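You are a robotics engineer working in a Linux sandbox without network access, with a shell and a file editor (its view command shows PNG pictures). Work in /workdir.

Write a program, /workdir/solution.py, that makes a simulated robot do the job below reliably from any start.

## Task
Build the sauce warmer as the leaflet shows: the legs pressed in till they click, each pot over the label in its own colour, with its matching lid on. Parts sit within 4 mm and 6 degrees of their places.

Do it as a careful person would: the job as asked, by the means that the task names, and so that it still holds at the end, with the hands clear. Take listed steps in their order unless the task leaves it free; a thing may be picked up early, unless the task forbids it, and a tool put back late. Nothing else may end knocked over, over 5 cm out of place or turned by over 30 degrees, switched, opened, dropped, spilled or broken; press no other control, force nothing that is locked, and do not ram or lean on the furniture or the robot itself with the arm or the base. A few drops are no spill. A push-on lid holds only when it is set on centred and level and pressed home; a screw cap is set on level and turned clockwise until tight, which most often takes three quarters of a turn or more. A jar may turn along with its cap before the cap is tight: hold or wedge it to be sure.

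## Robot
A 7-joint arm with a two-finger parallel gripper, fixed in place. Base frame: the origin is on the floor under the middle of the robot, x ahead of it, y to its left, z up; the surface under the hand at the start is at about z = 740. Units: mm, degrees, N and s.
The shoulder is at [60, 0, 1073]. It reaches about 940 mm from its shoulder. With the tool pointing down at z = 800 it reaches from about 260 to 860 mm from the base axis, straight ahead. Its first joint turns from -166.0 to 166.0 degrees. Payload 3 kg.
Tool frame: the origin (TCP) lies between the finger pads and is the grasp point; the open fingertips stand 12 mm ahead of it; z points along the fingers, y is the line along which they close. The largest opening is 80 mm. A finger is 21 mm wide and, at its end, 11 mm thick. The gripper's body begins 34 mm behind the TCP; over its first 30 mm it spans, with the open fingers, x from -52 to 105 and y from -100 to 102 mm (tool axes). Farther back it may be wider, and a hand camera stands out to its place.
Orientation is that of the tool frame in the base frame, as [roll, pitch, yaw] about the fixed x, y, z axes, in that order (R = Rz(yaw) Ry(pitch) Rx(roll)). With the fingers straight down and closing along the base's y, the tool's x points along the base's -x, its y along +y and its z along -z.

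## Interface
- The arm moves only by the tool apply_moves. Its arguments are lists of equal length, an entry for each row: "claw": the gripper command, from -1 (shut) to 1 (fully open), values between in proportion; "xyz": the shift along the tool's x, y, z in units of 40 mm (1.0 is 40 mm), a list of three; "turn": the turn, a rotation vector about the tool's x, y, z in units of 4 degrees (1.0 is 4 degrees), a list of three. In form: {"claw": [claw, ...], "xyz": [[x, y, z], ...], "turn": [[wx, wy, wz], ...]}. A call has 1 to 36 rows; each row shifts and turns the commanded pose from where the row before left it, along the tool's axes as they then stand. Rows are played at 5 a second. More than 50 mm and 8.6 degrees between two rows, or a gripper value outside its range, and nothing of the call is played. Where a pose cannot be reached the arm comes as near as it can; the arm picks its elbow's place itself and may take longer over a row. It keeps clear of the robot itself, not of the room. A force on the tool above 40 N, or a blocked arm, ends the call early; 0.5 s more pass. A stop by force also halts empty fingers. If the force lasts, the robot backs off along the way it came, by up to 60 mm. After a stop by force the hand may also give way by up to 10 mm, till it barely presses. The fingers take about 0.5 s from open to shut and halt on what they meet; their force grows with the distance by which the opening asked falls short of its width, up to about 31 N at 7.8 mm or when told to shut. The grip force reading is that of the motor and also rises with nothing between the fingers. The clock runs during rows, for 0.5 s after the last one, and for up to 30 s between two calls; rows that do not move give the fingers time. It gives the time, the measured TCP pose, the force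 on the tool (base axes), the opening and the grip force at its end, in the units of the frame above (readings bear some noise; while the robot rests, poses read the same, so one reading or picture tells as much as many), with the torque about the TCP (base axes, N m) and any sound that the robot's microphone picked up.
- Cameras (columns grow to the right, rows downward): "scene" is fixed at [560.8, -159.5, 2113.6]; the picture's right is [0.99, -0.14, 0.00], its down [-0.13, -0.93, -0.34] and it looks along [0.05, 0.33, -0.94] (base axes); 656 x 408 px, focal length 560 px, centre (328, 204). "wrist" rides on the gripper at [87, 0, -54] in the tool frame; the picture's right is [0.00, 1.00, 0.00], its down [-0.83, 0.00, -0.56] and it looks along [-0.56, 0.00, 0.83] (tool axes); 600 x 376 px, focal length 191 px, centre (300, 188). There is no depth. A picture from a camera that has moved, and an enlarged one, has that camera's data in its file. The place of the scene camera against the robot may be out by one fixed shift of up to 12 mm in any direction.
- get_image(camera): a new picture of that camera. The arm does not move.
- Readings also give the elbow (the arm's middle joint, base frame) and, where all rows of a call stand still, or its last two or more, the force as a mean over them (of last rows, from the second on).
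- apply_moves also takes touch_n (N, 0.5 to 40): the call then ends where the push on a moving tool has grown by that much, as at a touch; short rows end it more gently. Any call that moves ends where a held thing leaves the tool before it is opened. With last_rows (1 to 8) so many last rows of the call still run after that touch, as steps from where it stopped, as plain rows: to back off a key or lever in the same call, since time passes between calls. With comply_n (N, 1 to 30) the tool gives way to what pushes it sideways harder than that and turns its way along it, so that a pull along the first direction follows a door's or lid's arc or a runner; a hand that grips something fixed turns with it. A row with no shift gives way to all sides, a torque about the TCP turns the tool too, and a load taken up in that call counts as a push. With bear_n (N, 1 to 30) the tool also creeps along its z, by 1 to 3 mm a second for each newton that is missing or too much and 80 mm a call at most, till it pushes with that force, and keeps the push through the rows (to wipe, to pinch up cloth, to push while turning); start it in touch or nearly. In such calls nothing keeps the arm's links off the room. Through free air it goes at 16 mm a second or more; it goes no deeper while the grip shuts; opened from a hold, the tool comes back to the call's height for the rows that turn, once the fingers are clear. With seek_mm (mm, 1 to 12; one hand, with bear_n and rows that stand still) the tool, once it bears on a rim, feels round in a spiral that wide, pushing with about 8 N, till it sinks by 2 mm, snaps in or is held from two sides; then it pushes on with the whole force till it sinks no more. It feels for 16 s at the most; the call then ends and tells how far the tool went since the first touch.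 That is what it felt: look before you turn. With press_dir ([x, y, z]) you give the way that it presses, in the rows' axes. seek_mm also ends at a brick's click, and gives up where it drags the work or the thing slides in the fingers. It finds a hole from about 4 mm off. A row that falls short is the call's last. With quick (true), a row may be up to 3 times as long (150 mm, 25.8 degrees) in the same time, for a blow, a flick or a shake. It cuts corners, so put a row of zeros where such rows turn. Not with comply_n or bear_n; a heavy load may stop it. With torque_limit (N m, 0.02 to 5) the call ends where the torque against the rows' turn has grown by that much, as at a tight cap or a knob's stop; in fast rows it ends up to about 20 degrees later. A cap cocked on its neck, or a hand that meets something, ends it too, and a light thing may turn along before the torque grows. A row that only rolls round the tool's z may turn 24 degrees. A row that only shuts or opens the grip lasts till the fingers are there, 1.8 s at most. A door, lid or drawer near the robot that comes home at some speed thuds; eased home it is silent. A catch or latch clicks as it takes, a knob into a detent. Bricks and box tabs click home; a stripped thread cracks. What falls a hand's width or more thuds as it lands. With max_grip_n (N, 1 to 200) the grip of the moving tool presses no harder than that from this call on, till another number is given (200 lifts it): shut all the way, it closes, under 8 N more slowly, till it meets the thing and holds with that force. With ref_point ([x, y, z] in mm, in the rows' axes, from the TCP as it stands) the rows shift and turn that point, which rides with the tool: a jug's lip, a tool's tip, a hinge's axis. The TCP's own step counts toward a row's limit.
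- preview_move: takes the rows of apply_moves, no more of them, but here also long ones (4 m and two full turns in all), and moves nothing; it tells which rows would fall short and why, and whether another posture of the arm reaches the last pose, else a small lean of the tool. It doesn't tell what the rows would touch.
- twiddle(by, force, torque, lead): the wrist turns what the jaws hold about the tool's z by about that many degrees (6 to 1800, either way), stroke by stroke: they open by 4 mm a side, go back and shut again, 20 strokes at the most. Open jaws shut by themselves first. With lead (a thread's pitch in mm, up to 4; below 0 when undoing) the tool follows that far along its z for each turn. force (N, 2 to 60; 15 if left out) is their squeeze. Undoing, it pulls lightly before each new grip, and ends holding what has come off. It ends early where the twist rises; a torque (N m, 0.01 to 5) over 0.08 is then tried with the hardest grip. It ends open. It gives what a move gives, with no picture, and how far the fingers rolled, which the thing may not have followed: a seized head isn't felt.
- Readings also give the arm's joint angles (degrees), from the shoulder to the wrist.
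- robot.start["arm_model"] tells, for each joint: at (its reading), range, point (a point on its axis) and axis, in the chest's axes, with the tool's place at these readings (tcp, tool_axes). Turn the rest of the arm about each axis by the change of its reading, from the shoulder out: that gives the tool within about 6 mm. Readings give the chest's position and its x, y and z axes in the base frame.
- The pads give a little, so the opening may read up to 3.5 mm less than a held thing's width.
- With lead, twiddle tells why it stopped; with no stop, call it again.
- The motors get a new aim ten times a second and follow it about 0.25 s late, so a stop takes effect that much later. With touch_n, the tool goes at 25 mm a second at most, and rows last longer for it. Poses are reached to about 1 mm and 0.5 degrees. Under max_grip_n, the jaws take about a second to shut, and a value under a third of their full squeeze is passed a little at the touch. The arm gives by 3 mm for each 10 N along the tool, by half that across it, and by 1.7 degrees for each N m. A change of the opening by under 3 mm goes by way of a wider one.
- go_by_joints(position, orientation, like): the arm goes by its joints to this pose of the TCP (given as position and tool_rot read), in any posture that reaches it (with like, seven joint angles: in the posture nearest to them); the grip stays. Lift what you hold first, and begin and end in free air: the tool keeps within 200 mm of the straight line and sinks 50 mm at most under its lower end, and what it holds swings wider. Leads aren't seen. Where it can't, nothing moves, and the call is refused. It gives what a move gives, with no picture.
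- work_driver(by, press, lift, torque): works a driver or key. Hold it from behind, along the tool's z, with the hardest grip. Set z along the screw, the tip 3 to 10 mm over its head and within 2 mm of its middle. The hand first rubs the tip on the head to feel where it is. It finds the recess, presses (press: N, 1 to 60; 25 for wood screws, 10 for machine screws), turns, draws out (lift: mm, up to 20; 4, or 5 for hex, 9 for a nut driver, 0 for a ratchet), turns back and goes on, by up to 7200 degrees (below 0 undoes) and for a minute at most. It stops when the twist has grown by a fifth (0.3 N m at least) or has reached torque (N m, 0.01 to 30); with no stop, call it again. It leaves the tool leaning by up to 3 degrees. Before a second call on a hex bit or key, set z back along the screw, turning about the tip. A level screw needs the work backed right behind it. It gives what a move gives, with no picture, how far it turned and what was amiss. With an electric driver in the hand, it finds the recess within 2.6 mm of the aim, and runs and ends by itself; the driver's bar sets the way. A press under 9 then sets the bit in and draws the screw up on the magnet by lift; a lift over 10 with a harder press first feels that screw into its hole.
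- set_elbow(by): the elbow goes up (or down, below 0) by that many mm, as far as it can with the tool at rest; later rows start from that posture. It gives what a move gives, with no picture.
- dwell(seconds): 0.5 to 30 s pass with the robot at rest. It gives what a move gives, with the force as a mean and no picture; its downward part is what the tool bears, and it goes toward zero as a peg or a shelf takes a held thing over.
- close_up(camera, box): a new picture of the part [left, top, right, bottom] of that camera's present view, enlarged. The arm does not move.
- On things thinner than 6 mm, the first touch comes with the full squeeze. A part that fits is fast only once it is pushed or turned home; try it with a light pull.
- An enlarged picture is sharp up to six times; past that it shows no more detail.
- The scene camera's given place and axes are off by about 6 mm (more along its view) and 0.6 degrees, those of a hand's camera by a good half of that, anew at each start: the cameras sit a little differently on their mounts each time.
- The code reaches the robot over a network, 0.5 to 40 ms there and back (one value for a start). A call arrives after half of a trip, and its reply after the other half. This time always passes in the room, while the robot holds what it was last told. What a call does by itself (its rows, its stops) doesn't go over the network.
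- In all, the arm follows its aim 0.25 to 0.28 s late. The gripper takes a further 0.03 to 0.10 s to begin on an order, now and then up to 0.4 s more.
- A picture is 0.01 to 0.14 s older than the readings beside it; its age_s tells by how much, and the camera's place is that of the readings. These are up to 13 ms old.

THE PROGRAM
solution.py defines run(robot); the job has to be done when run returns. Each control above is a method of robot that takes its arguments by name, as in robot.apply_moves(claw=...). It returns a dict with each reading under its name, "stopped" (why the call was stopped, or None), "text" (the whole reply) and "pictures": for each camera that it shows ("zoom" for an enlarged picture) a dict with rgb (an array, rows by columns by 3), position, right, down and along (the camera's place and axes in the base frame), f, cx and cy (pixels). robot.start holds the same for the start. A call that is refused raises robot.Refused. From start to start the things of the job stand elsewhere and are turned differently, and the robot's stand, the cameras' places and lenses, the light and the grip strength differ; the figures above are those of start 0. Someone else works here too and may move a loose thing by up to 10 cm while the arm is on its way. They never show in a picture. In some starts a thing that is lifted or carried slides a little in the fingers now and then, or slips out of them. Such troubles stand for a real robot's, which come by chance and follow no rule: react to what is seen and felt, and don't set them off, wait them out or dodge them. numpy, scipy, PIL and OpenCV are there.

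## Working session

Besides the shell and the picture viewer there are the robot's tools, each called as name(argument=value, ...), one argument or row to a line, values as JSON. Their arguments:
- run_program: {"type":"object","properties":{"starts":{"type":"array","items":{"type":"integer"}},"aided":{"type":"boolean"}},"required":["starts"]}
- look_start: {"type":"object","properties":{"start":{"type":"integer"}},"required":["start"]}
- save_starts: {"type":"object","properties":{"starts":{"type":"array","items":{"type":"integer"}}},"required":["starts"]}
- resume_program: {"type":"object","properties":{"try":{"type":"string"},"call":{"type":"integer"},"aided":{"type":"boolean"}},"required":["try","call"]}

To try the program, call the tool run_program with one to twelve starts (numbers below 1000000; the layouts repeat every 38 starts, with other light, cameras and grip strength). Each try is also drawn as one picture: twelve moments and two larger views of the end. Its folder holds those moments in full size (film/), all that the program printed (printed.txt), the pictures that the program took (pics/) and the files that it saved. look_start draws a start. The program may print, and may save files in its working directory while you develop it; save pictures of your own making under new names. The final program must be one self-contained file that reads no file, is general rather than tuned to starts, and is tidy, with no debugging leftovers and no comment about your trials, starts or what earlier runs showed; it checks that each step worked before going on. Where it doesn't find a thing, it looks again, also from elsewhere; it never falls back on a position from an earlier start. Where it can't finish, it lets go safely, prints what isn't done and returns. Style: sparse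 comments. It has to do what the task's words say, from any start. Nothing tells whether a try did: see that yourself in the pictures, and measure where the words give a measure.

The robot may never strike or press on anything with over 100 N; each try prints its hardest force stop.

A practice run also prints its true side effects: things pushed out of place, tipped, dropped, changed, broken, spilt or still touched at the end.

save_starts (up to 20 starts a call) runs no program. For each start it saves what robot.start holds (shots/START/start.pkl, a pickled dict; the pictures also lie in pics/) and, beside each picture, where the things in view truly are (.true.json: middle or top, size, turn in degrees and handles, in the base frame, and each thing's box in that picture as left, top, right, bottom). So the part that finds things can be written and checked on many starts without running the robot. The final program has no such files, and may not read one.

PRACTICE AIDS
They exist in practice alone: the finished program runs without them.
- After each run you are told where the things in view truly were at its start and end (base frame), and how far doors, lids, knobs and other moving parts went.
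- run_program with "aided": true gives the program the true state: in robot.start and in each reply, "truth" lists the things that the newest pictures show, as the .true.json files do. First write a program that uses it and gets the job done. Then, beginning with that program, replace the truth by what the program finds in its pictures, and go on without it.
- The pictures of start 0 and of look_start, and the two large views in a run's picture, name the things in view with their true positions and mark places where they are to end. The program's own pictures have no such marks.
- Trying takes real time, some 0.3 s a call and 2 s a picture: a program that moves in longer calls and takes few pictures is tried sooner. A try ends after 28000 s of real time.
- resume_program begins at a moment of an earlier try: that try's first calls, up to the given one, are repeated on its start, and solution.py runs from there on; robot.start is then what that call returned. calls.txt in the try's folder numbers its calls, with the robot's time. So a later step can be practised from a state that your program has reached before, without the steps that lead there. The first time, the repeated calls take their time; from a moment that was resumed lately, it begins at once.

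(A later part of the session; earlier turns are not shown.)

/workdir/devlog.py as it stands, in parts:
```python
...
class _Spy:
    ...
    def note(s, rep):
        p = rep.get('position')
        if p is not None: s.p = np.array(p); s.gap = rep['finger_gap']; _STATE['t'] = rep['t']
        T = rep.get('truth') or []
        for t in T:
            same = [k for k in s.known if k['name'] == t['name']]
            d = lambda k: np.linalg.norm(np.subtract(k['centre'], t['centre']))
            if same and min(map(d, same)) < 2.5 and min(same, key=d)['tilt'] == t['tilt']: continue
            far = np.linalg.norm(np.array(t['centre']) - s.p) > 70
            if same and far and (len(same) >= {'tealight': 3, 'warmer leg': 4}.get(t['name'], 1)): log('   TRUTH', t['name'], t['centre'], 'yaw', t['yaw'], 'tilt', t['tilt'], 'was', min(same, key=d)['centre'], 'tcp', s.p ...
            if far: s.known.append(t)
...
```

run_program(
  starts=[76,77,78,79,80,81],
  aided=true,
)

```text
start 76: the program crashed; ended at 125 s after 80 calls; force stops 0; side effects: none; picture: runs/017_start76/film.png
truly, at the start (base frame, mm): slate base middle [495.0, 489.0, 751.0], turned 38.0 degrees; warmer plate middle [260.0, 658.0, 758.0], turned 51.0 degrees; tealight middle [410.0, 295.0, 748.0], turned -176.0 degrees; red sauce pot middle [802.0, 124.0, 769.0], turned 135.0 degrees; red pot lid middle [719.0, 54.0, 759.0], turned 116.0 degrees; tealight middle [469.0, 206.0, 748.0], turned -68.0 degrees; black sauce pot middle [904.0, 202.0, 769.0], turned 155.0 degrees; black pot lid middle [629.0, 317.0, 755.0], turned 173.0 degrees; tealight middle [778.0, 257.0, 752.0], turned -116.0 degrees; pink sauce pot middle [890.0, 90.0, 765.0], turned -122.0 degrees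; pink pot lid middle [711.0, 363.0, 755.0], turned 164.0 degrees; warmer leg middle [288.0, 518.0, 800.0], turned 141.0 degrees; warmer leg middle [326.0, 565.0, 800.0], turned 141.0 degrees; warmer leg middle [364.0, 611.0, 800.0], turned 141.0 degrees; warmer leg middle [402.0, 657.0, 800.0], turned 141.0 degrees
truly, at the end (base frame, mm): slate base middle [495.0, 489.0, 751.0], turned 38.0 degrees; warmer plate middle [260.0, 658.0, 758.0], turned 51.0 degrees; tealight middle [491.0, 496.0, 764.0], turned -168.0 degrees; red sauce pot middle [802.0, 124.0, 769.0], turned 135.0 degrees; red pot lid middle [719.0, 54.0, 759.0], turned 116.0 degrees; tealight middle [425.0, 444.0, 764.0], turned -44.0 degrees; black sauce pot middle [904.0, 202.0, 769.0], turned 155.0 degrees; black pot lid middle [629.0, 317.0, 755.0], turned 173.0 degrees; tealight middle [555.0, 546.0, 764.0], turned -87.0 degrees; pink sauce pot middle [890.0, 90.0, 765.0], turned -122.0 degrees; pink pot lid middle [711.0, 363.0, 755.0], turned 164.0 degrees; warmer leg middle [288.0, 518.0, 800.0], turned 141.0 degrees; warmer leg middle [326.0, 565.0, 800.0], turned 141.0 degrees; warmer leg middle [364.0, 611.0, 800.0], turned 141.0 degrees; warmer leg middle [402.0, 657.0, 800.0], turned 141.0 degrees; green leg tray middle [287.0, 635.0, 753.0], turned -39.0 degrees
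Traceback (most recent call last):
  File "solution.py", line 1294, in run
    _run2(robot)
    ~~~~~^^^^^^^
  File "solution.py", line 1277, in run
    _run(_Spy(robot))
    ~~~~^^^^^^^^^^^^^
  File "solution.py", line 1239, in run
    Job(robot).build()
    ~~~~~~~~~~~~~~~~^^
  File "solution.py", line 1225, in build
    self.do_step(*self.remaining()[0])
    ~~~~~~~~~~~~^^^^^^^^^^^^^^^^^^^^^^
  File "solution.py", line 1203, in do_step
    self.pick(part, self.world.seat(kind, k))
    ~~~~~~~~~^^^^^^^^^^^^^^^^^^^^^^^^^^^^^^^^
  File "solution.py", line 1060, in pick
    if self.pin_down(part) < 2.5:
       ~~~~~~~~~~~~~^^^^^^
  File "solution.py", line 987, in pin_down
    view = self.arm.look(apply(part.T, outline[:, :3]), search + 4)
  File "solution.py", line 1282, in _look2
    v = _look(self, *a, **k); v.index = _NPIC[0]; v.gap = self.gap; _NPIC[0] += 1; return v
  File "solution.py", line 824, in look
    picture = self.robot.close_up(camera="wrist", box=box)["pictures"]["zoom"]
              ~~~~~~~~~~~~~~~~~~~^^^^^^^^^^^^^^^^^^^^^^^^^
  File "solution.py", line 1268, in call
    s.note(rep)
    ~~~~~~^^^^^
  File "solution.py", line 1261, in note
    if same and min(map(d, same)) < 2.5 and min(same, key=d)['tilt'] == t['tilt']: continue
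                                            ~~~~~~~~~~~~~~~~^^^^^^^^
KeyError: 'tilt'

start 77: the program ran to its end; ended at 476 s after 329 calls; force stops 0; side effects: none; picture: runs/017_start77/film.png
truly, at the start (base frame, mm): slate base middle [441.0, 442.0, 751.0], turned 147.0 degrees; warmer plate middle [120.0, 661.0, 758.0], turned 49.0 degrees; tealight middle [585.0, 18.0, 752.0], turned 128.0 degrees; red sauce pot middle [755.0, 92.0, 765.0], turned 129.0 degrees; red pot lid middle [604.0, 106.0, 759.0], turned -47.0 degrees; tealight middle [236.0, 416.0, 748.0], turned 75.0 degrees; black sauce pot middle [731.0, 195.0, 769.0], turned 135.0 degrees; black pot lid middle [496.0, 148.0, 759.0], turned -22.0 degrees; tealight middle [354.0, 239.0, 748.0], turned 37.0 degrees; pink sauce pot middle [752.0, 296.0, 765.0], turned -158.0 degrees; pink pot lid middle [371.0, 318.0, 755.0], turned -140.0 degrees; warmer leg middle [143.0, 520.0, 800.0], turned 139.0 degrees; warmer leg middle [183.0, 565.0, 800.0], turned 139.0 degrees; warmer leg middle [223.0, 610.0, 800.0], turned 139.0 degrees; warmer leg middle [263.0, 655.0, 800.0], turned 139.0 degrees; green pot tray middle [608.0, 177.0, 747.0], turned -45.0 degrees
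truly, at the end (base frame, mm): slate base middle [441.0, 441.0, 751.0], turned 147.0 degrees; warmer plate middle [435.0, 434.0, 842.0], turned -33.0 degrees; red sauce pot middle [505.0, 388.0, 832.0], turned 161.0 degrees; red pot lid middle [506.0, 388.0, 865.0], turned -17.0 degrees; black sauce pot middle [434.0, 434.0, 832.0], turned 167.0 degrees; black pot lid middle [434.0, 433.0, 865.0], turned 9.0 degrees; pink sauce pot middle [365.0, 479.0, 832.0], turned -126.0 degrees; pink pot lid middle [365.0, 478.0, 865.0], turned -129.0 degrees; warmer leg middle [314.0, 474.0, 800.0], turned 122.0 degrees; warmer leg middle [351.0, 531.0, 800.0], turned 122.0 degrees; warmer leg middle [558.0, 395.0, 800.0], turned 102.0 degrees; warmer leg middle [521.0, 338.0, 800.0], turned 101.0 degrees; warmer leaflet middle [508.0, 700.0, 873.0], turned -49.0 degrees; green leg tray middle [147.0, 637.0, 753.0], turned -41.0 degrees
Done.

start 78: the program ran to its end; ended at 443 s after 295 calls; force stops 0; side effects: none; picture: runs/017_start78/film.png
truly, at the start (base frame, mm): slate base middle [522.0, 351.0, 751.0], turned -52.0 degrees; warmer plate middle [258.0, 586.0, 758.0], turned 39.0 degrees; tealight middle [837.0, 180.0, 752.0], turned -143.0 degrees; red sauce pot middle [929.0, 67.0, 765.0], turned 47.0 degrees; red pot lid middle [533.0, 140.0, 755.0], turned 2.0 degrees; tealight middle [389.0, 216.0, 748.0], turned 136.0 degrees; black sauce pot middle [686.0, 390.0, 765.0], turned -167.0 degrees; black pot lid middle [709.0, 4.0, 759.0], turned 44.0 degrees; tealight middle [845.0, -34.0, 748.0], turned -101.0 degrees; pink sauce pot middle [452.0, 180.0, 765.0], turned -139.0 degrees; pink pot lid middle [754.0, 192.0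, 759.0], turned 42.0 degrees; warmer leg middle [257.0, 443.0, 800.0], turned 129.0 degrees; warmer leg middle [304.0, 481.0, 800.0], turned 129.0 degrees; warmer leg middle [351.0, 519.0, 800.0], turned 129.0 degrees; warmer leg middle [397.0, 556.0, 800.0], turned 129.0 degrees
truly, at the end (base frame, mm): slate base middle [521.0, 351.0, 751.0], turned -52.0 degrees; warmer plate middle [528.0, 356.0, 842.0], turned -53.0 degrees; red sauce pot middle [477.0, 420.0, 832.0], turned 90.0 degrees; red pot lid middle [477.0, 419.0, 865.0], turned 29.0 degrees; black sauce pot middle [527.0, 355.0, 832.0], turned -164.0 degrees; black pot lid middle [527.0, 354.0, 865.0], turned 82.0 degrees; pink sauce pot middle [579.0, 290.0, 832.0], turned -137.0 degrees; pink pot lid middle [579.0, 291.0, 865.0], turned 53.0 degrees; warmer leg middle [631.0, 279.0, 800.0], turned 88.0 degrees; warmer leg middle [479.0, 475.0, 800.0], turned 113.0 degrees; warmer leg middle [577.0, 238.0, 800.0], turned 93.0 degrees; warmer leg middle [426.0, 434.0, 800.0], turned 118.0 degrees; warmer leaflet middle [780.0, 539.0, 873.0], turned -45.0 degrees; green pot tray middle [750.0, 106.0, 747.0], turned -45.0 degrees
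Setback: the red lid isn't where it was
Done.

start 79: the program ran to its end; ended at 549 s after 366 calls; force stops 0; side effects: none; picture: runs/017_start79/film.png
truly, at the start (base frame, mm): slate base middle [551.0, 390.0, 751.0], turned -46.0 degrees; warmer plate middle [273.0, 643.0, 758.0], turned 50.0 degrees; tealight middle [667.0, 199.0, 752.0], turned -42.0 degrees; red sauce pot middle [794.0, -11.0, 765.0], turned -166.0 degrees; red pot lid middle [744.0, 175.0, 759.0], turned 111.0 degrees; tealight middle [651.0, 469.0, 748.0], turned -65.0 degrees; black sauce pot middle [831.0, 136.0, 769.0], turned 2.0 degrees; black pot lid middle [707.0, 260.0, 759.0], turned -108.0 degrees; tealight middle [605.0, 531.0, 748.0], turned 122.0 degrees; pink sauce pot middle [731.0, 54.0, 769.0], turned 135.0 degrees; pink pot lid middle [487.0, 275.0, 755.0], turned 93.0 degrees; warmer leg middle [300.0, 503.0, 800.0], turned 140.0 degrees; warmer leg middle [339.0, 549.0, 800.0], turned 140.0 degrees; warmer leg middle [377.0, 595.0, 800.0], turned 140.0 degrees; warmer leg middle [416.0, 642.0, 800.0], turned 140.0 degrees; green pot tray middle [750.0, 177.0, 747.0], turned -45.0 degrees
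truly, at the end (base frame, mm): slate base middle [550.0, 389.0, 751.0], turned -46.0 degrees; warmer plate middle [556.0, 396.0, 842.0], turned -46.0 degrees; red sauce pot middle [498.0, 454.0, 832.0], turned -117.0 degrees; red pot lid middle [498.0, 455.0, 865.0], turned 144.0 degrees; black sauce pot middle [555.0, 395.0, 832.0], turned 30.0 degrees; black pot lid middle [555.0, 395.0, 865.0], turned -89.0 degrees; pink sauce pot middle [613.0, 336.0, 832.0], turned 159.0 degrees; pink pot lid middle [614.0, 336.0, 865.0], turned 91.0 degrees; warmer leg middle [495.0, 508.0, 800.0], turned 124.0 degrees; warmer leg middle [618.0, 282.0, 800.0], turned 103.0 degrees; warmer leg middle [667.0, 329.0, 800.0], turned 119.0 degrees; warmer leg middle [446.0, 461.0, 800.0], turned 139.0 degrees; green pot tray middle [750.0, 177.0, 747.0], turned -45.0 degrees; warmer leaflet middle [721.0, 634.0, 873.0], turned -44.0 degrees
Setback: the plate sits badly in the fingers
Setback: the fingers met something above the black lid
Setback: the fingers met something above the black lid
Done.

start 80: the program ran to its end; ended at 441 s after 288 calls; force stops 0; side effects: none; picture: runs/017_start80/film.png
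truly, at the start (base frame, mm): slate base middle [311.0, 396.0, 751.0], turned -45.0 degrees; warmer plate middle [53.0, 630.0, 758.0], turned 48.0 degrees; tealight middle [172.0, 357.0, 748.0], turned 69.0 degrees; red sauce pot middle [622.0, 185.0, 769.0], turned -111.0 degrees; red pot lid middle [450.0, 454.0, 755.0], turned -62.0 degrees; tealight middle [630.0, 390.0, 748.0], turned 104.0 degrees; black sauce pot middle [771.0, 241.0, 765.0], turned 25.0 degrees; black pot lid middle [270.0, 235.0, 755.0], turned 145.0 degrees; tealight middle [450.0, 197.0, 752.0], turned 65.0 degrees; pink sauce pot middle [455.0, 92.0, 769.0], turned 151.0 degrees; pink pot lid middle [545.0, -39.0, 755.0], turned -149.0 degrees; warmer leg middle [75.0, 490.0, 800.0], turned 138.0 degrees; warmer leg middle [115.0, 535.0, 800.0], turned 138.0 degrees; warmer leg middle [155.0, 579.0, 800.0], turned 138.0 degrees; warmer leg middle [195.0, 624.0, 800.0], turned 138.0 degrees; warmer leaflet middle [473.0, 666.0, 873.0], turned -45.0 degrees
truly, at the end (base frame, mm): slate base middle [311.0, 396.0, 751.0], turned -45.0 degrees; warmer plate middle [318.0, 403.0, 842.0], turned -45.0 degrees; tealight middle [259.0, 460.0, 764.0], turned 64.0 degrees; red sauce pot middle [259.0, 460.0, 832.0], turned -61.0 degrees; red pot lid middle [258.0, 460.0, 865.0], turned -47.0 degrees; tealight middle [317.0, 401.0, 764.0], turned 129.0 degrees; black sauce pot middle [319.0, 404.0, 832.0], turned 65.0 degrees; black pot lid middle [319.0, 405.0, 865.0], turned 153.0 degrees; tealight middle [375.0, 344.0, 764.0], turned 85.0 degrees; pink sauce pot middle [376.0, 345.0, 832.0], turned -174.0 degrees; pink pot lid middle [376.0, 345.0, 865.0], turned -99.0 degrees; warmer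 leg middle [381.0, 290.0, 800.0], turned 89.0 degrees; warmer leg middle [429.0, 338.0, 800.0], turned 95.0 degrees; warmer leg middle [205.0, 466.0, 800.0], turned 130.0 degrees; warmer leg middle [254.0, 514.0, 800.0], turned 130.0 degrees; green pot tray middle [537.0, 177.0, 747.0], turned -45.0 degrees
Done.

start 81: the program ran to its end; ended at 512 s after 330 calls; force stops 0; side effects: none; picture: runs/017_start81/film.png
truly, at the start (base frame, mm): slate base middle [244.0, 540.0, 751.0], turned -45.0 degrees; warmer plate middle [-7.0, 794.0, 758.0], turned 43.0 degrees; tealight middle [261.0, 324.0, 748.0], turned -57.0 degrees; red sauce pot middle [620.0, 465.0, 765.0], turned 99.0 degrees; red pot lid middle [371.0, 325.0, 759.0], turned 136.0 degrees; tealight middle [181.0, 440.0, 748.0], turned 90.0 degrees; black sauce pot middle [360.0, 585.0, 765.0], turned -43.0 degrees; black pot lid middle [540.0, 180.0, 755.0], turned 37.0 degrees; tealight middle [212.0, 365.0, 748.0], turned 78.0 degrees; pink sauce pot middle [484.0, 110.0, 765.0], turned 57.0 degrees; pink pot lid middle [470.0, 276.0, 759.0], turned -129.0 degrees; warmer leg middle [3.0, 653.0, 800.0], turned 133.0 degrees; warmer leg middle [46.0, 694.0, 800.0], turned 133.0 degrees; warmer leg middle [90.0, 735.0, 800.0], turned 133.0 degrees; warmer leg middle [133.0, 776.0, 800.0], turned 133.0 degrees; green pot tray middle [467.0, 318.0, 747.0], turned -45.0 degrees
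truly, at the end (base frame, mm): slate base middle [244.0, 540.0, 751.0], turned -45.0 degrees; warmer plate middle [250.0, 546.0, 842.0], turned -45.0 degrees; red sauce pot middle [191.0, 603.0, 832.0], turned 144.0 degrees; red pot lid middle [190.0, 602.0, 865.0], turned 168.0 degrees; black sauce pot middle [249.0, 547.0, 832.0], turned -35.0 degrees; black pot lid middle [249.0, 547.0, 865.0], turned 105.0 degrees; pink sauce pot middle [308.0, 490.0, 832.0], turned 107.0 degrees; pink pot lid middle [307.0, 491.0, 865.0], turned -97.0 degrees; warmer leg middle [314.0, 434.0, 800.0], turned 105.0 degrees; warmer leg middle [139.0, 610.0, 800.0], turned 130.0 degrees; warmer leg middle [362.0, 482.0, 800.0], turned 104.0 degrees; warmer leaflet middle [477.0, 738.0, 873.0], turned -40.0 degrees; green pot tray middle [467.0, 318.0, 747.0], turned -45.0 degrees
Setback: the black pot isn't where it was
Setback: the black pot isn't where it was
Done.
```

```bash
cd /workdir && sed -i "s/min(same, key=d)\['tilt'\] == t\['tilt'\]/min(same, key=d).get('tilt') == t.get('tilt')/; s/'yaw', t\['yaw'\], 'tilt', t\['tilt'\]/'yaw', t.get('yaw'), 'tilt', t.get('tilt')/" devlog.py && cat runs/017_start79/log.txt | cut -c1-170 | grep -v "above\|warmer 0\|candidate" | sed -n '1,400p' | grep -v "pin leg\|pin tea" | tail -150
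```

```text
[25 38s] tray 0.79 [748.   176.41] 135.14
[25 38s] plate 0.95
[25 38s] confirm plate 0.96 [273.06 641.78 756.  ] [0.48 0.67]
[25 38s] rack 0.75 0.61 [   0.15 -109.38]
[25 38s] seek tealight 0.98 [666.  198.1 744. ]
[25 38s] seek tealight 0.97 [604.05 530.92 740.  ]
[25 38s] seek tealight 0.96 [650.26 468.72 740.  ]
[25 38s] seek red lid 0.88 [743.17 174.81 744.  ]
[25 38s] seek black lid 0.69 [706.76 259.67 744.  ]
[25 38s] seek pink lid 0.78 [486.43 274.28 740.  ]
[25 38s] seek red pot 0.50 [794.07 -11.92 740.  ]
[25 38s] seek black pot 0.55 [830.87 136.06 744.  ]
[25 38s] seek pink pot 0.58 [730.5   53.05 744.  ]
[25 38s] legs [0.87 0.81 0.89 0.91]
[25 38s] grip tealight 1.01 tilt -0.00 [674.03  -1.55] 52 [ 0.   0.  20.5]
[31 65s] at grip [-0.85 -0.3  -0.1 ] gap 36.00
[35 69s] hold tealight 1.00 [-0.93  0.03  0.52] [ 0.   -1.49 -0.  ]
[39 73s] set tealight True [ 0.24  0.27 -0.1 ] 
[41 76s]    TRUTH tealight [499.0, 454.0, 764.0] yaw -56.00 tilt 0 was [605.0, 531.0, 748.0] tcp [499.  454.4 846.6]
[42 76s] grip tealight 0.99 tilt -0.00 [680.41  -0.7 ] 52 [ 0.   0.  20.5]
[48 87s] at grip [0.82 1.03 0.  ] gap 36.40
[52 91s] hold tealight 0.97 [-0.91  0.04  0.98] [-0.   -0.88 -0.  ]
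[57 96s] set tealight True [ 0.23 -0.17 -0.2 ] 
[59 99s]    TRUTH tealight [557.0, 395.0, 764.0] yaw 116.00 tilt 0 was [499.0, 454.0, 764.0] tcp [556.2 393.8 845.5]
[60 99s] grip tealight 1.55 tilt -0.00 [558.85  23.1 ] 52 [ 0.   0.  20.5]
[67 111s] at grip [ 0.14  0.88 -0.3 ] gap 36.00
[71 115s] hold tealight 0.92 [-1.57 -0.31  0.6 ] [ 0.   -1.29  0.  ]
[75 119s] set tealight True [0.08 0.22 0.1 ] 
[77 122s]    TRUTH tealight [612.0, 336.0, 764.0] yaw -28.00 tilt 0 was [557.0, 395.0, 764.0] tcp [612.1 336.6 847.1]
[78 122s] grip leg 0.01 tilt -0.00 [646.05   0.69] 28 [ 0.  0. 78.]
[84 134s] at grip [-0.46  0.11 -0.3 ] gap 11.00
[88 138s] hold leg 0.95 [-0.45  0.36  0.69] [-0.   -0.59 -0.  ]
[91 142s]    HEARD snap
[91 142s] set leg True [-0.22 -0.27  0.8 ] snap
[93 145s]    TRUTH warmer leg [446.0, 461.0, 800.0] yaw 139.00 tilt 0 was [339.0, 549.0, 800.0] tcp [447.2 461.9 896.7]
[94 145s] grip leg 0.02 tilt -0.00 [470.63  -0.87] 28 [ 0.  0. 78.]
[100 153s] at grip [-0.33  0.21 -1.4 ] gap 11.20
[104 158s] hold leg 0.92 [-0.27 -0.22  0.13] [-0.   -0.32 -0.  ]
[108 162s]    HEARD snap
[108 162s] set leg True [0.87 0.36 0.43] snap
[110 165s]    TRUTH warmer leg [495.0, 508.0, 800.0] yaw 124.00 tilt 0 was [446.0, 461.0, 800.0] tcp [495.2 508.1 898.5]
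[111 165s] grip leg 0.02 tilt -0.00 [528.81  -2.24] 28 [ 0.  0. 78.]
[117 173s] at grip [-0.11  0.82 -1.3 ] gap 10.90
[121 179s] hold leg 0.90 [-0.25 -0.55  0.64] [-0.   -0.56  0.  ]
[125 184s]    HEARD snap
[125 184s] set leg True [0.18 0.02 1.14] snap
[127 187s]    TRUTH warmer leg [618.0, 282.0, 800.0] yaw 103.00 tilt 0 was [446.0, 461.0, 800.0] tcp [618.5 282.7 898.1]
[128 187s] grip leg 0.03 tilt -0.00 [587.3    1.63] 28 [ 0.  0. 78.]
[135 197s] at grip [0.12 0.38 0.1 ] gap 11.60
[139 204s] hold leg 0.83 [-0.88 -0.05 -0.19] [-0.   -0.06  0.  ]
[143 209s]    HEARD snap
[143 209s] set leg True [0.55 0.04 0.21] snap
[145 212s]    TRUTH warmer leg [667.0, 329.0, 800.0] yaw 119.00 tilt 0 was [618.0, 282.0, 800.0] tcp [665.9 328.3 896.9]
[146 212s] grip plate 0.87 tilt -0.00 [635.55 -69.82] 44 [41.1  0.   4. ]
[148 218s] pin plate 1.00 [273.25 642.22 756.  ] [0.19 0.45] 50.29
[153 226s] pin plate 0.91 [272.58 642.37 756.  ] [-0.67  0.15] 50.42
[154 227s] at grip [-0.6  -0.23  1.1 ] gap 29.80
[158 234s] hold plate 0.49 [-2.35 -5.22 -0.8 ] [0.25 0.4  1.45]
[163 238s] set plate True [-1.55 -0.44 13.62] 
[168 243s] set plate True [-0.55 -0.54 15.22] 
[171 244s] hold plate 0.43 [-3.07  0.3  -0.15] [-0.9  -0.09 -0.55]
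[171 244s] SETBACK the plate sits badly in the fingers
[177 258s]    TRUTH warmer plate [272.0, 648.0, 758.0] yaw 49.00 tilt 0 was [273.0, 643.0, 758.0] tcp [297.2 679.3 894.4]
[191 278s] tray 0.87 [300.37 617.91] 140.13
[191 278s] tray 0.77 [748.24 176.35] 135.05
[191 278s] confirm plate 0.30 [271.63 646.88 756.  ] [-2.27  3.4 ]
[191 278s] plate 0.95
[191 278s] confirm plate 0.97 [271.7  647.25 756.  ] [0.5  0.77]
[191 278s] rack 0.77 0.78 [  -1.73 -112.87]
[191 278s] confirm red lid 0.95 [743.03 174.9  744.  ] [-0.14  0.09]
[191 278s] confirm black lid 0.65 [706.54 259.52 744.  ] [-0.22 -0.15]
[191 278s] confirm pink lid 0.80 [486.57 274.29 740.  ] [0.14 0.01]
[191 278s] confirm red pot 0.77 [793.68 -11.88 740.  ] [-0.39  0.03]
[191 278s] confirm black pot 0.84 [830.67 136.03 744.  ] [-0.21 -0.03]
[191 278s] confirm pink pot 0.61 [730.27  52.94 744.  ] [-0.24 -0.11]
[191 278s] legs [0.21 0.23 0.18 0.22]
[191 278s] grip plate 0.86 tilt -0.00 [639.98 -68.78] 44 [41.1  0.   4. ]
[193 287s] pin plate 1.00 [271.8  648.05 756.  ] [0.1 0.8] 49.39
[197 295s] pin plate 0.72 [270.92 647.87 756.  ] [-0.88 -0.18] 49.47
[198 296s] at grip [-0.42  0.04  0.7 ] gap 29.70
[202 302s] hold plate 0.92 [-0.4  -0.96  0.61] [-0.06 -0.13  0.11]
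[206 307s] set plate True [0.67 0.19 0.7 ] 
[208 311s]    TRUTH warmer plate [557.0, 395.0, 842.0] yaw -46.00 tilt 0 was [273.0, 643.0, 758.0] tcp [585.4 366.2 972.6]
[209 311s] pin plate 0.92 [556.13 394.5  840.  ] [ 0.57 -0.43] -45.80
[209 311s] grip red pot 2.70 tilt -0.00 [650.06  -0.93] 76 [ 0.   0.  51.5]
[211 318s] pin red pot 0.95 [793.58 -11.49 740.  ] [-0.11  0.39] 0.00
[215 323s] pin red pot 0.92 [794.01 -11.21 740.  ] [0.44 0.28] 0.00
[216 324s] at grip [ 0.38  0.09 -0.3 ] gap 55.40
[220 332s] hold red pot 0.89 [-0.86  0.45  0.59] [ 0.   -0.09 -0.  ]
[225 339s] set red pot True [ 0.24 -0.08 -0.3 ] 
[227 342s]    TRUTH red sauce pot [499.0, 453.0, 832.0] yaw -117.00 tilt 0 was [794.0, -11.0, 765.0] tcp [498.1 452.8 928.1]
[228 342s] pin red pot 0.82 [498.3  452.62 807.  ] [-0.52 -0.8 ] 48.89
[228 342s] grip black pot 3.40 tilt -8.00 [671.83   0.01] 76 [ 0.    0.   52.84]
[230 352s] pin black pot 0.89 [830.69 136.42 744.  ] [0.02 0.38] 0.00
[235 357s] pin black pot 0.59 [831.29 136.32 744.  ] [ 0.6  -0.09] 0.00
[236 359s] at grip [ 0.24 -0.89 -0.09] gap 56.40
[240 365s] hold black pot 0.85 [-1.    0.31  0.11] [ 0.  -0.2  0. ]
[245 373s] set black pot True [0.71 0.81 0.  ] 
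[247 376s]    TRUTH black sauce pot [556.0, 395.0, 832.0] yaw 30.00 tilt 0 was [831.0, 136.0, 769.0] tcp [556.5 394.3 929.1]
[248 376s] pin black pot 0.77 [555.82 394.75 807.  ] [-0.3   0.25] 38.89
[248 376s] grip pink pot 2.70 tilt -0.00 [588.59  -0.48] 76 [ 0.   0.  51.5]
[250 384s] pin pink pot 0.97 [731.04  53.56 744.  ] [0.77 0.62] 0.00
[254 388s] pin pink pot 0.91 [731.12  53.67 744.  ] [0.08 0.11] 0.00
[255 390s] at grip [-0.01  0.54 -0.5 ] gap 55.90
[259 396s] hold pink pot 0.97 [-0.3   0.21  0.42] [ 0.   -0.06 -0.  ]
[264 403s] set pink pot True [ 0.35 -0.18 -0.1 ] 
[266 407s]    TRUTH pink sauce pot [614.0, 335.0, 832.0] yaw 159.00 tilt 0 was [731.0, 54.0, 769.0] tcp [614.  335.1 928.6]
[267 407s] pin pink pot 0.83 [613.71 335.48 807.  ] [ 0.27 -0.09] 28.89
[267 407s] grip red lid 0.03 tilt -0.00 [624.41  -0.64] 34 [ 0.   0.  26.5]
[269 410s] pin red lid 0.93 [743.4  175.34 744.  ] [0.38 0.44] 0.00
[273 414s] pin red lid 0.82 [742.35 174.78 744.  ] [-1.05 -0.56] 0.00
[274 416s] at grip [ 0.19 -0.3   0.5 ] gap 14.70
[278 422s] hold red lid 0.76 [0.42 0.32 0.54] [ 0.   -3.11 -0.  ]
[282 426s] set red lid True [ 0.29  1.08 -0.2 ] 
[283 428s] pressed red lid [ 1.09  1.18 -0.2 ] 
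[285 431s]    TRUTH red pot lid [499.0, 454.0, 865.0] yaw 144.00 tilt 0 was [744.0, 175.0, 759.0] tcp [498.2 452.1 946.1]
[286 431s] pin red lid 0.79 [498.35 453.88 850.  ] [1.31 2.33] 48.91
[286 431s] grip black lid 0.81 tilt -0.00 [616.13 -98.13] 34 [ 0.   0.  26.5]
[288 436s] pin black lid 0.90 [706.59 260.25 744.  ] [0.04 0.73] 0.00
[307 463s] tray 0.90 [299.76 617.81] 140.24
[307 463s] tray 0.85 [748.19 176.33] 135.02
[307 463s] confirm black lid 0.73 [706.73 259.4  744.  ] [ 0.14 -0.84]
[307 463s] confirm pink lid 0.77 [486.22 274.19 740.  ] [-0.35 -0.1 ]
[307 463s] legs [0.14 0.27 0.15 0.2 ]
[307 463s] grip black lid 0.80 tilt -0.00 [616.26 -93.14] 34 [ 0.   0.  26.5]
[309 471s] pin black lid 0.90 [706.83 260.23 744.  ] [0.1  0.83] 0.00
[326 496s] tray 0.90 [299.87 617.74] 140.16
[326 496s] tray 0.85 [748.15 176.42] 135.05
[326 496s] confirm black lid 0.74 [706.16 260.67 744.  ] [-0.67  0.44]
[326 496s] confirm pink lid 0.81 [486.59 274.26 740.  ] [0.38 0.08]
[326 496s] legs [0.13 0.25 0.16 0.23]
[326 496s] grip black lid 0.81 tilt -0.00 [616.21 -98.03] 34 [ 0.   0.  26.5]
[328 503s] pin black lid 0.88 [706.5  260.18 744.  ] [ 0.34 -0.49] 0.00
[333 508s] pin black lid 0.74 [706.33 260.59 744.  ] [-0.17  0.42] 0.00
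[334 510s] at grip [ 0.7  -0.86 -0.4 ] gap 14.10
[338 515s] hold black lid 0.74 [-0.4   0.49  0.98] [-0.   -0.55  0.  ]
[342 519s] set black lid True [ 0.46 -0.26 -0.2 ] 
[343 520s] pressed black lid [ 0.06 -0.16 -0.2 ] 
[345 524s]    TRUTH black pot lid [555.0, 395.0, 865.0] yaw -89.00 tilt 0 was [707.0, 260.0, 759.0] tcp [555.4 394.5 946.4]
[346 524s] pin black lid 0.79 [555.04 394.61 850.  ] [ 0.12 -0.88] 138.63
[346 524s] grip pink lid 0.02 tilt -0.00 [430.8   -2.26] 34 [ 0.   0.  26.5]
[348 528s] pin pink lid 0.90 [486.56 274.85 740.  ] [-0.04  0.59] 0.00
[351 532s] pin pink lid 0.63 [486.83 274.86 740.  ] [0.27 0.01] 0.00
[352 533s] at grip [-0.19  0.9   0.5 ] gap 14.80
[356 538s] hold pink lid 0.85 [-0.17  0.36  0.92] [-0.   -1.39 -0.  ]
[361 543s] set pink lid True [ 0.62  0.21 -0.2 ] 
[362 545s] pressed pink lid [ 0.72  0.21 -0.2 ] 
[364 548s]    TRUTH pink pot lid [614.0, 336.0, 865.0] yaw 91.00 tilt 0 was [487.0, 275.0, 755.0] tcp [613.  335.6 945.1]
[365 548s] pin pink lid 0.93 [613.45 336.35 850.  ] [0.92 0.4 ] 33.63
[366 549s] end
```

```bash
cd /workdir && for s in 78 81; do grep -B7 -A22 SETBACK runs/017_start$s/log.txt | cut -c1-170; echo; done; grep -h "aside\|pressed\|rack\|legs" runs/017*/log.txt
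```

```text
[216 332s] warmer 0.82 [-0.54 -0.69] -0.25
[217 334s] above 0 [-0.13  0.01 42.  ]
[218 338s] set pink pot True [ 0.07  0.31 -0.  ] 
[220 342s]    TRUTH pink sauce pot [577.0, 290.0, 832.0] yaw -137.00 tilt 0 was [452.0, 180.0, 765.0] tcp [577.9 289.2 928.3]
[221 342s] pin pink pot 0.84 [578.11 290.28 807.  ] [-0.01  0.05] 27.32
[221 342s] grip red lid 0.04 tilt -0.00 [417.01  -3.53] 34 [ 0.   0.  26.5]
[223 344s] pin red lid 0.12 [524.79 141.07 740.  ] [-7.95  1.35] 0.00
[223 344s] SETBACK the red lid isn't where it was
[238 365s] warmer 0.90 [0.27 0.72] 0.17
[238 365s] tray 0.87 [282.21 557.07] 128.79
[238 365s] tray 0.89 [749.21 105.56] 134.91
[238 365s] confirm red lid 0.12 [536.72 139.69 740.  ] [ 3.97 -0.03]
[238 365s] confirm black lid 0.75 [708.79   4.4  744.  ] [-0.06  0.04]
[238 365s] confirm pink lid 0.86 [754.95 191.43 744.  ] [-0.    0.11]
[238 365s]    candidate red lid 0.98 0.85 [509.03 121.08 740.  ]
[238 365s] seek red lid 0.83 [509.03 121.08 740.  ]
[238 365s] legs [0.2  0.14 0.15 0.15]
[238 365s] grip red lid 0.02 tilt -0.00 [389.98   0.09] 34 [ 0.   0.  26.5]
[240 373s] pin red lid 0.93 [509.32 121.04 740.  ] [ 0.29 -0.03] 0.00
[244 377s] pin red lid 0.70 [509.64 121.01 740.  ] [ 0.31 -0.03] 0.00
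[245 378s] at grip [ 0.24  0.75 -0.3 ] gap 14.50
[249 384s] hold red lid 0.78 [-0.79 -0.07  1.08] [ 0.   -0.17 -0.  ]
[250 384s] warmer 0.59 [-2.   -1.14] -0.10
[251 385s] above 0 [-0.43 -0.11 10.1 ]
[252 388s] set red lid True [ 0.07  0.59 -0.4 ] 
[253 389s] pressed red lid [ 0.57  0.59 -0.3 ] 
[255 392s]    TRUTH red pot lid [477.0, 419.0, 865.0] yaw 29.00 tilt 0 was [533.0, 140.0, 755.0] tcp [476.6 419.2 946.4]
[256 392s] pin red lid 0.82 [477.28 419.37 850.  ] [ 0.12 -0.23] 42.40
[256 392s] grip black lid 0.01 tilt -0.00 [568.87   0.39] 34 [ 0.   0.  26.5]
[258 397s] pin black lid 0.95 [709.38   4.22 744.  ] [ 0.6  -0.18] 0.00

[185 276s] above 0 [-0.63  0.17 40.5 ]
[186 281s] set red pot True [-0.23 -0.03 -0.2 ] 
[188 284s]    TRUTH red sauce pot [191.0, 605.0, 832.0] yaw 139.00 tilt 0 was [620.0, 465.0, 765.0] tcp [191.2 605.  926.7]
[189 284s] pin red pot 0.83 [190.57 604.48 807.  ] [-0.68 -0.14] 84.87
[189 284s] grip black pot 2.82 tilt 8.00 [601.95   7.48] 76 [ 0.    0.   52.84]
[191 295s] pin black pot 0.87 [359.63 584.76 740.  ] [-0.29 -0.07] 0.00
[194 299s] pin black pot 0.29 [359.89 584.9  740.  ] [0.26 0.14] 0.00
[194 299s] SETBACK the black pot isn't where it was
[209 320s] warmer 0.90 [0.42 0.25] 0.04
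[209 320s] tray 0.90 [466.4  317.95] 135.27
[209 320s] tray 0.80 [ 16.6  766.83] 133.31
[209 320s] confirm red lid 0.81 [370.41 324.6  744.  ] [ 0.12 -0.03]
[209 320s] confirm black lid 0.77 [539.76 180.02 740.  ] [ 0.14 -0.03]
[209 320s] confirm pink lid 0.85 [469.77 276.57 744.  ] [0.25 0.18]
[209 320s] confirm black pot 0.70 [360.09 584.66 740.  ] [ 0.46 -0.11]
[209 320s] confirm pink pot 0.71 [483.72 110.01 740.  ] [0.39 0.01]
[209 320s] legs [0.17 0.19 0.16 0.08]
[209 320s] grip black pot 2.82 tilt 8.00 [601.88   7.46] 76 [ 0.    0.   52.84]
[211 335s] pin black pot 0.88 [359.7  584.77 740.  ] [-0.39  0.12] 0.00
[215 340s] pin black pot 0.27 [359.71 584.83 740.  ] [0.01 0.05] 0.00
[215 340s] SETBACK the black pot isn't where it was
[230 361s] warmer 0.82 [0.45 0.07] 0.01
[230 361s] tray 0.90 [466.22 317.88] 135.26
[230 361s] tray 0.80 [ 16.67 766.9 ] 133.34
[230 361s] confirm red lid 0.84 [370.19 324.38 744.  ] [-0.22 -0.22]
[230 361s] confirm black lid 0.80 [539.24 180.3  740.  ] [-0.52  0.29]
[230 361s] confirm pink lid 0.87 [469.14 276.56 744.  ] [-0.63 -0.01]
[230 361s] confirm black pot 0.70 [360.04 584.58 740.  ] [ 0.34 -0.19]
[230 361s] confirm pink pot 0.73 [483.45 109.6  740.  ] [-0.27 -0.41]
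[230 361s] legs [0.15 0.24 0.16 0.08]
[230 361s] grip black pot 2.82 tilt 8.00 [601.79   7.46] 76 [ 0.    0.   52.84]
[232 376s] pin black pot 0.90 [359.61 585.17 740.  ] [-0.42  0.58] 0.00
[236 381s] pin black pot 0.64 [359.73 584.89 740.  ] [ 0.11 -0.27] 0.00
[237 382s] at grip [-1.7   0.26  0.82] gap 56.50
[241 387s] hold black pot 0.83 [-0.27  0.45  0.29] [-0.    0.28 -0.  ]
[242 387s] warmer 0.93 [-0.08 -0.02] 0.09
[244 389s] above 0 [-0.2   0.32 41.31]
[245 394s] set black pot True [-0.4  -0.28  0.01] 
[247 397s]    TRUTH black sauce pot [249.0, 546.0, 832.0] yaw -33.00 tilt 0 was [360.0, 585.0, 765.0] tcp [249.7 548.9 928.3]
[248 397s] pin black pot 0.79 [248.01 546.4  807.  ] [-1.21  0.06] 64.87
[248 397s] grip pink pot 2.69 tilt -0.00 [357.26  -0.49] 76 [ 0.   0.  51.5]
[250 405s] pin pink pot 0.96 [483.33 110.46 740.  ] [-0.12  0.87] 0.00
[254 410s] pin pink pot 0.91 [483.08 110.29 740.  ] [-0.25 -0.17] 0.00

[25 37s] rack 0.79 0.63 [   0.26 -109.15]
[25 37s] legs [0.74 0.87 0.83 0.82]
[25 38s] rack 0.76 0.61 [  -0.12 -109.32]
[25 38s] legs [0.91 0.9  0.86 0.82]
[285 422s] pressed red lid [ 0.92  0.08 -0.1 ] 
[305 447s] pressed black lid [0.2 0.7 0.1] 
[325 472s] pressed pink lid [ 0.24  0.78 -0.3 ] 
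[25 39s] rack 0.78 0.59 [   0.83 -108.86]
[25 39s] legs [0.85 0.82 0.79 0.8 ]
[238 365s] legs [0.2  0.14 0.15 0.15]
[253 389s] pressed red lid [ 0.57  0.59 -0.3 ] 
[272 415s] pressed black lid [ 0.59 -0.23  0.  ] 
[291 439s] pressed pink lid [ 0.13  0.39 -0.2 ] 
[25 38s] rack 0.75 0.61 [   0.15 -109.38]
[25 38s] legs [0.87 0.81 0.89 0.91]
[191 278s] rack 0.77 0.78 [  -1.73 -112.87]
[191 278s] legs [0.21 0.23 0.18 0.22]
[283 428s] pressed red lid [ 1.09  1.18 -0.2 ] 
[307 463s] legs [0.14 0.27 0.15 0.2 ]
[326 496s] legs [0.13 0.25 0.16 0.23]
[343 520s] pressed black lid [ 0.06 -0.16 -0.2 ] 
[362 545s] pressed pink lid [ 0.72  0.21 -0.2 ] 
[25 39s] rack 0.76 0.64 [   0.14 -109.33]
[25 39s] legs [0.94 0.89 0.9  0.89]
[244 382s] pressed red lid [ 0.29  0.29 -0.19] 
[263 408s] pressed black lid [0.69 0.43 0.85] 
[284 436s] pressed pink lid [0.43 0.45 0.1 ] 
[25 40s] rack 0.74 0.73 [   0.   -108.96]
[25 40s] legs [0.86 0.8  0.79 0.77]
[209 320s] legs [0.17 0.19 0.16 0.08]
[230 361s] legs [0.15 0.24 0.16 0.08]
[287 454s] pressed red lid [0.62 0.03 1.28] 
[306 481s] pressed black lid [-0.33 -0.66 -0.3 ] 
[326 507s] pressed pink lid [-0.12  0.66 -0.05] 
```

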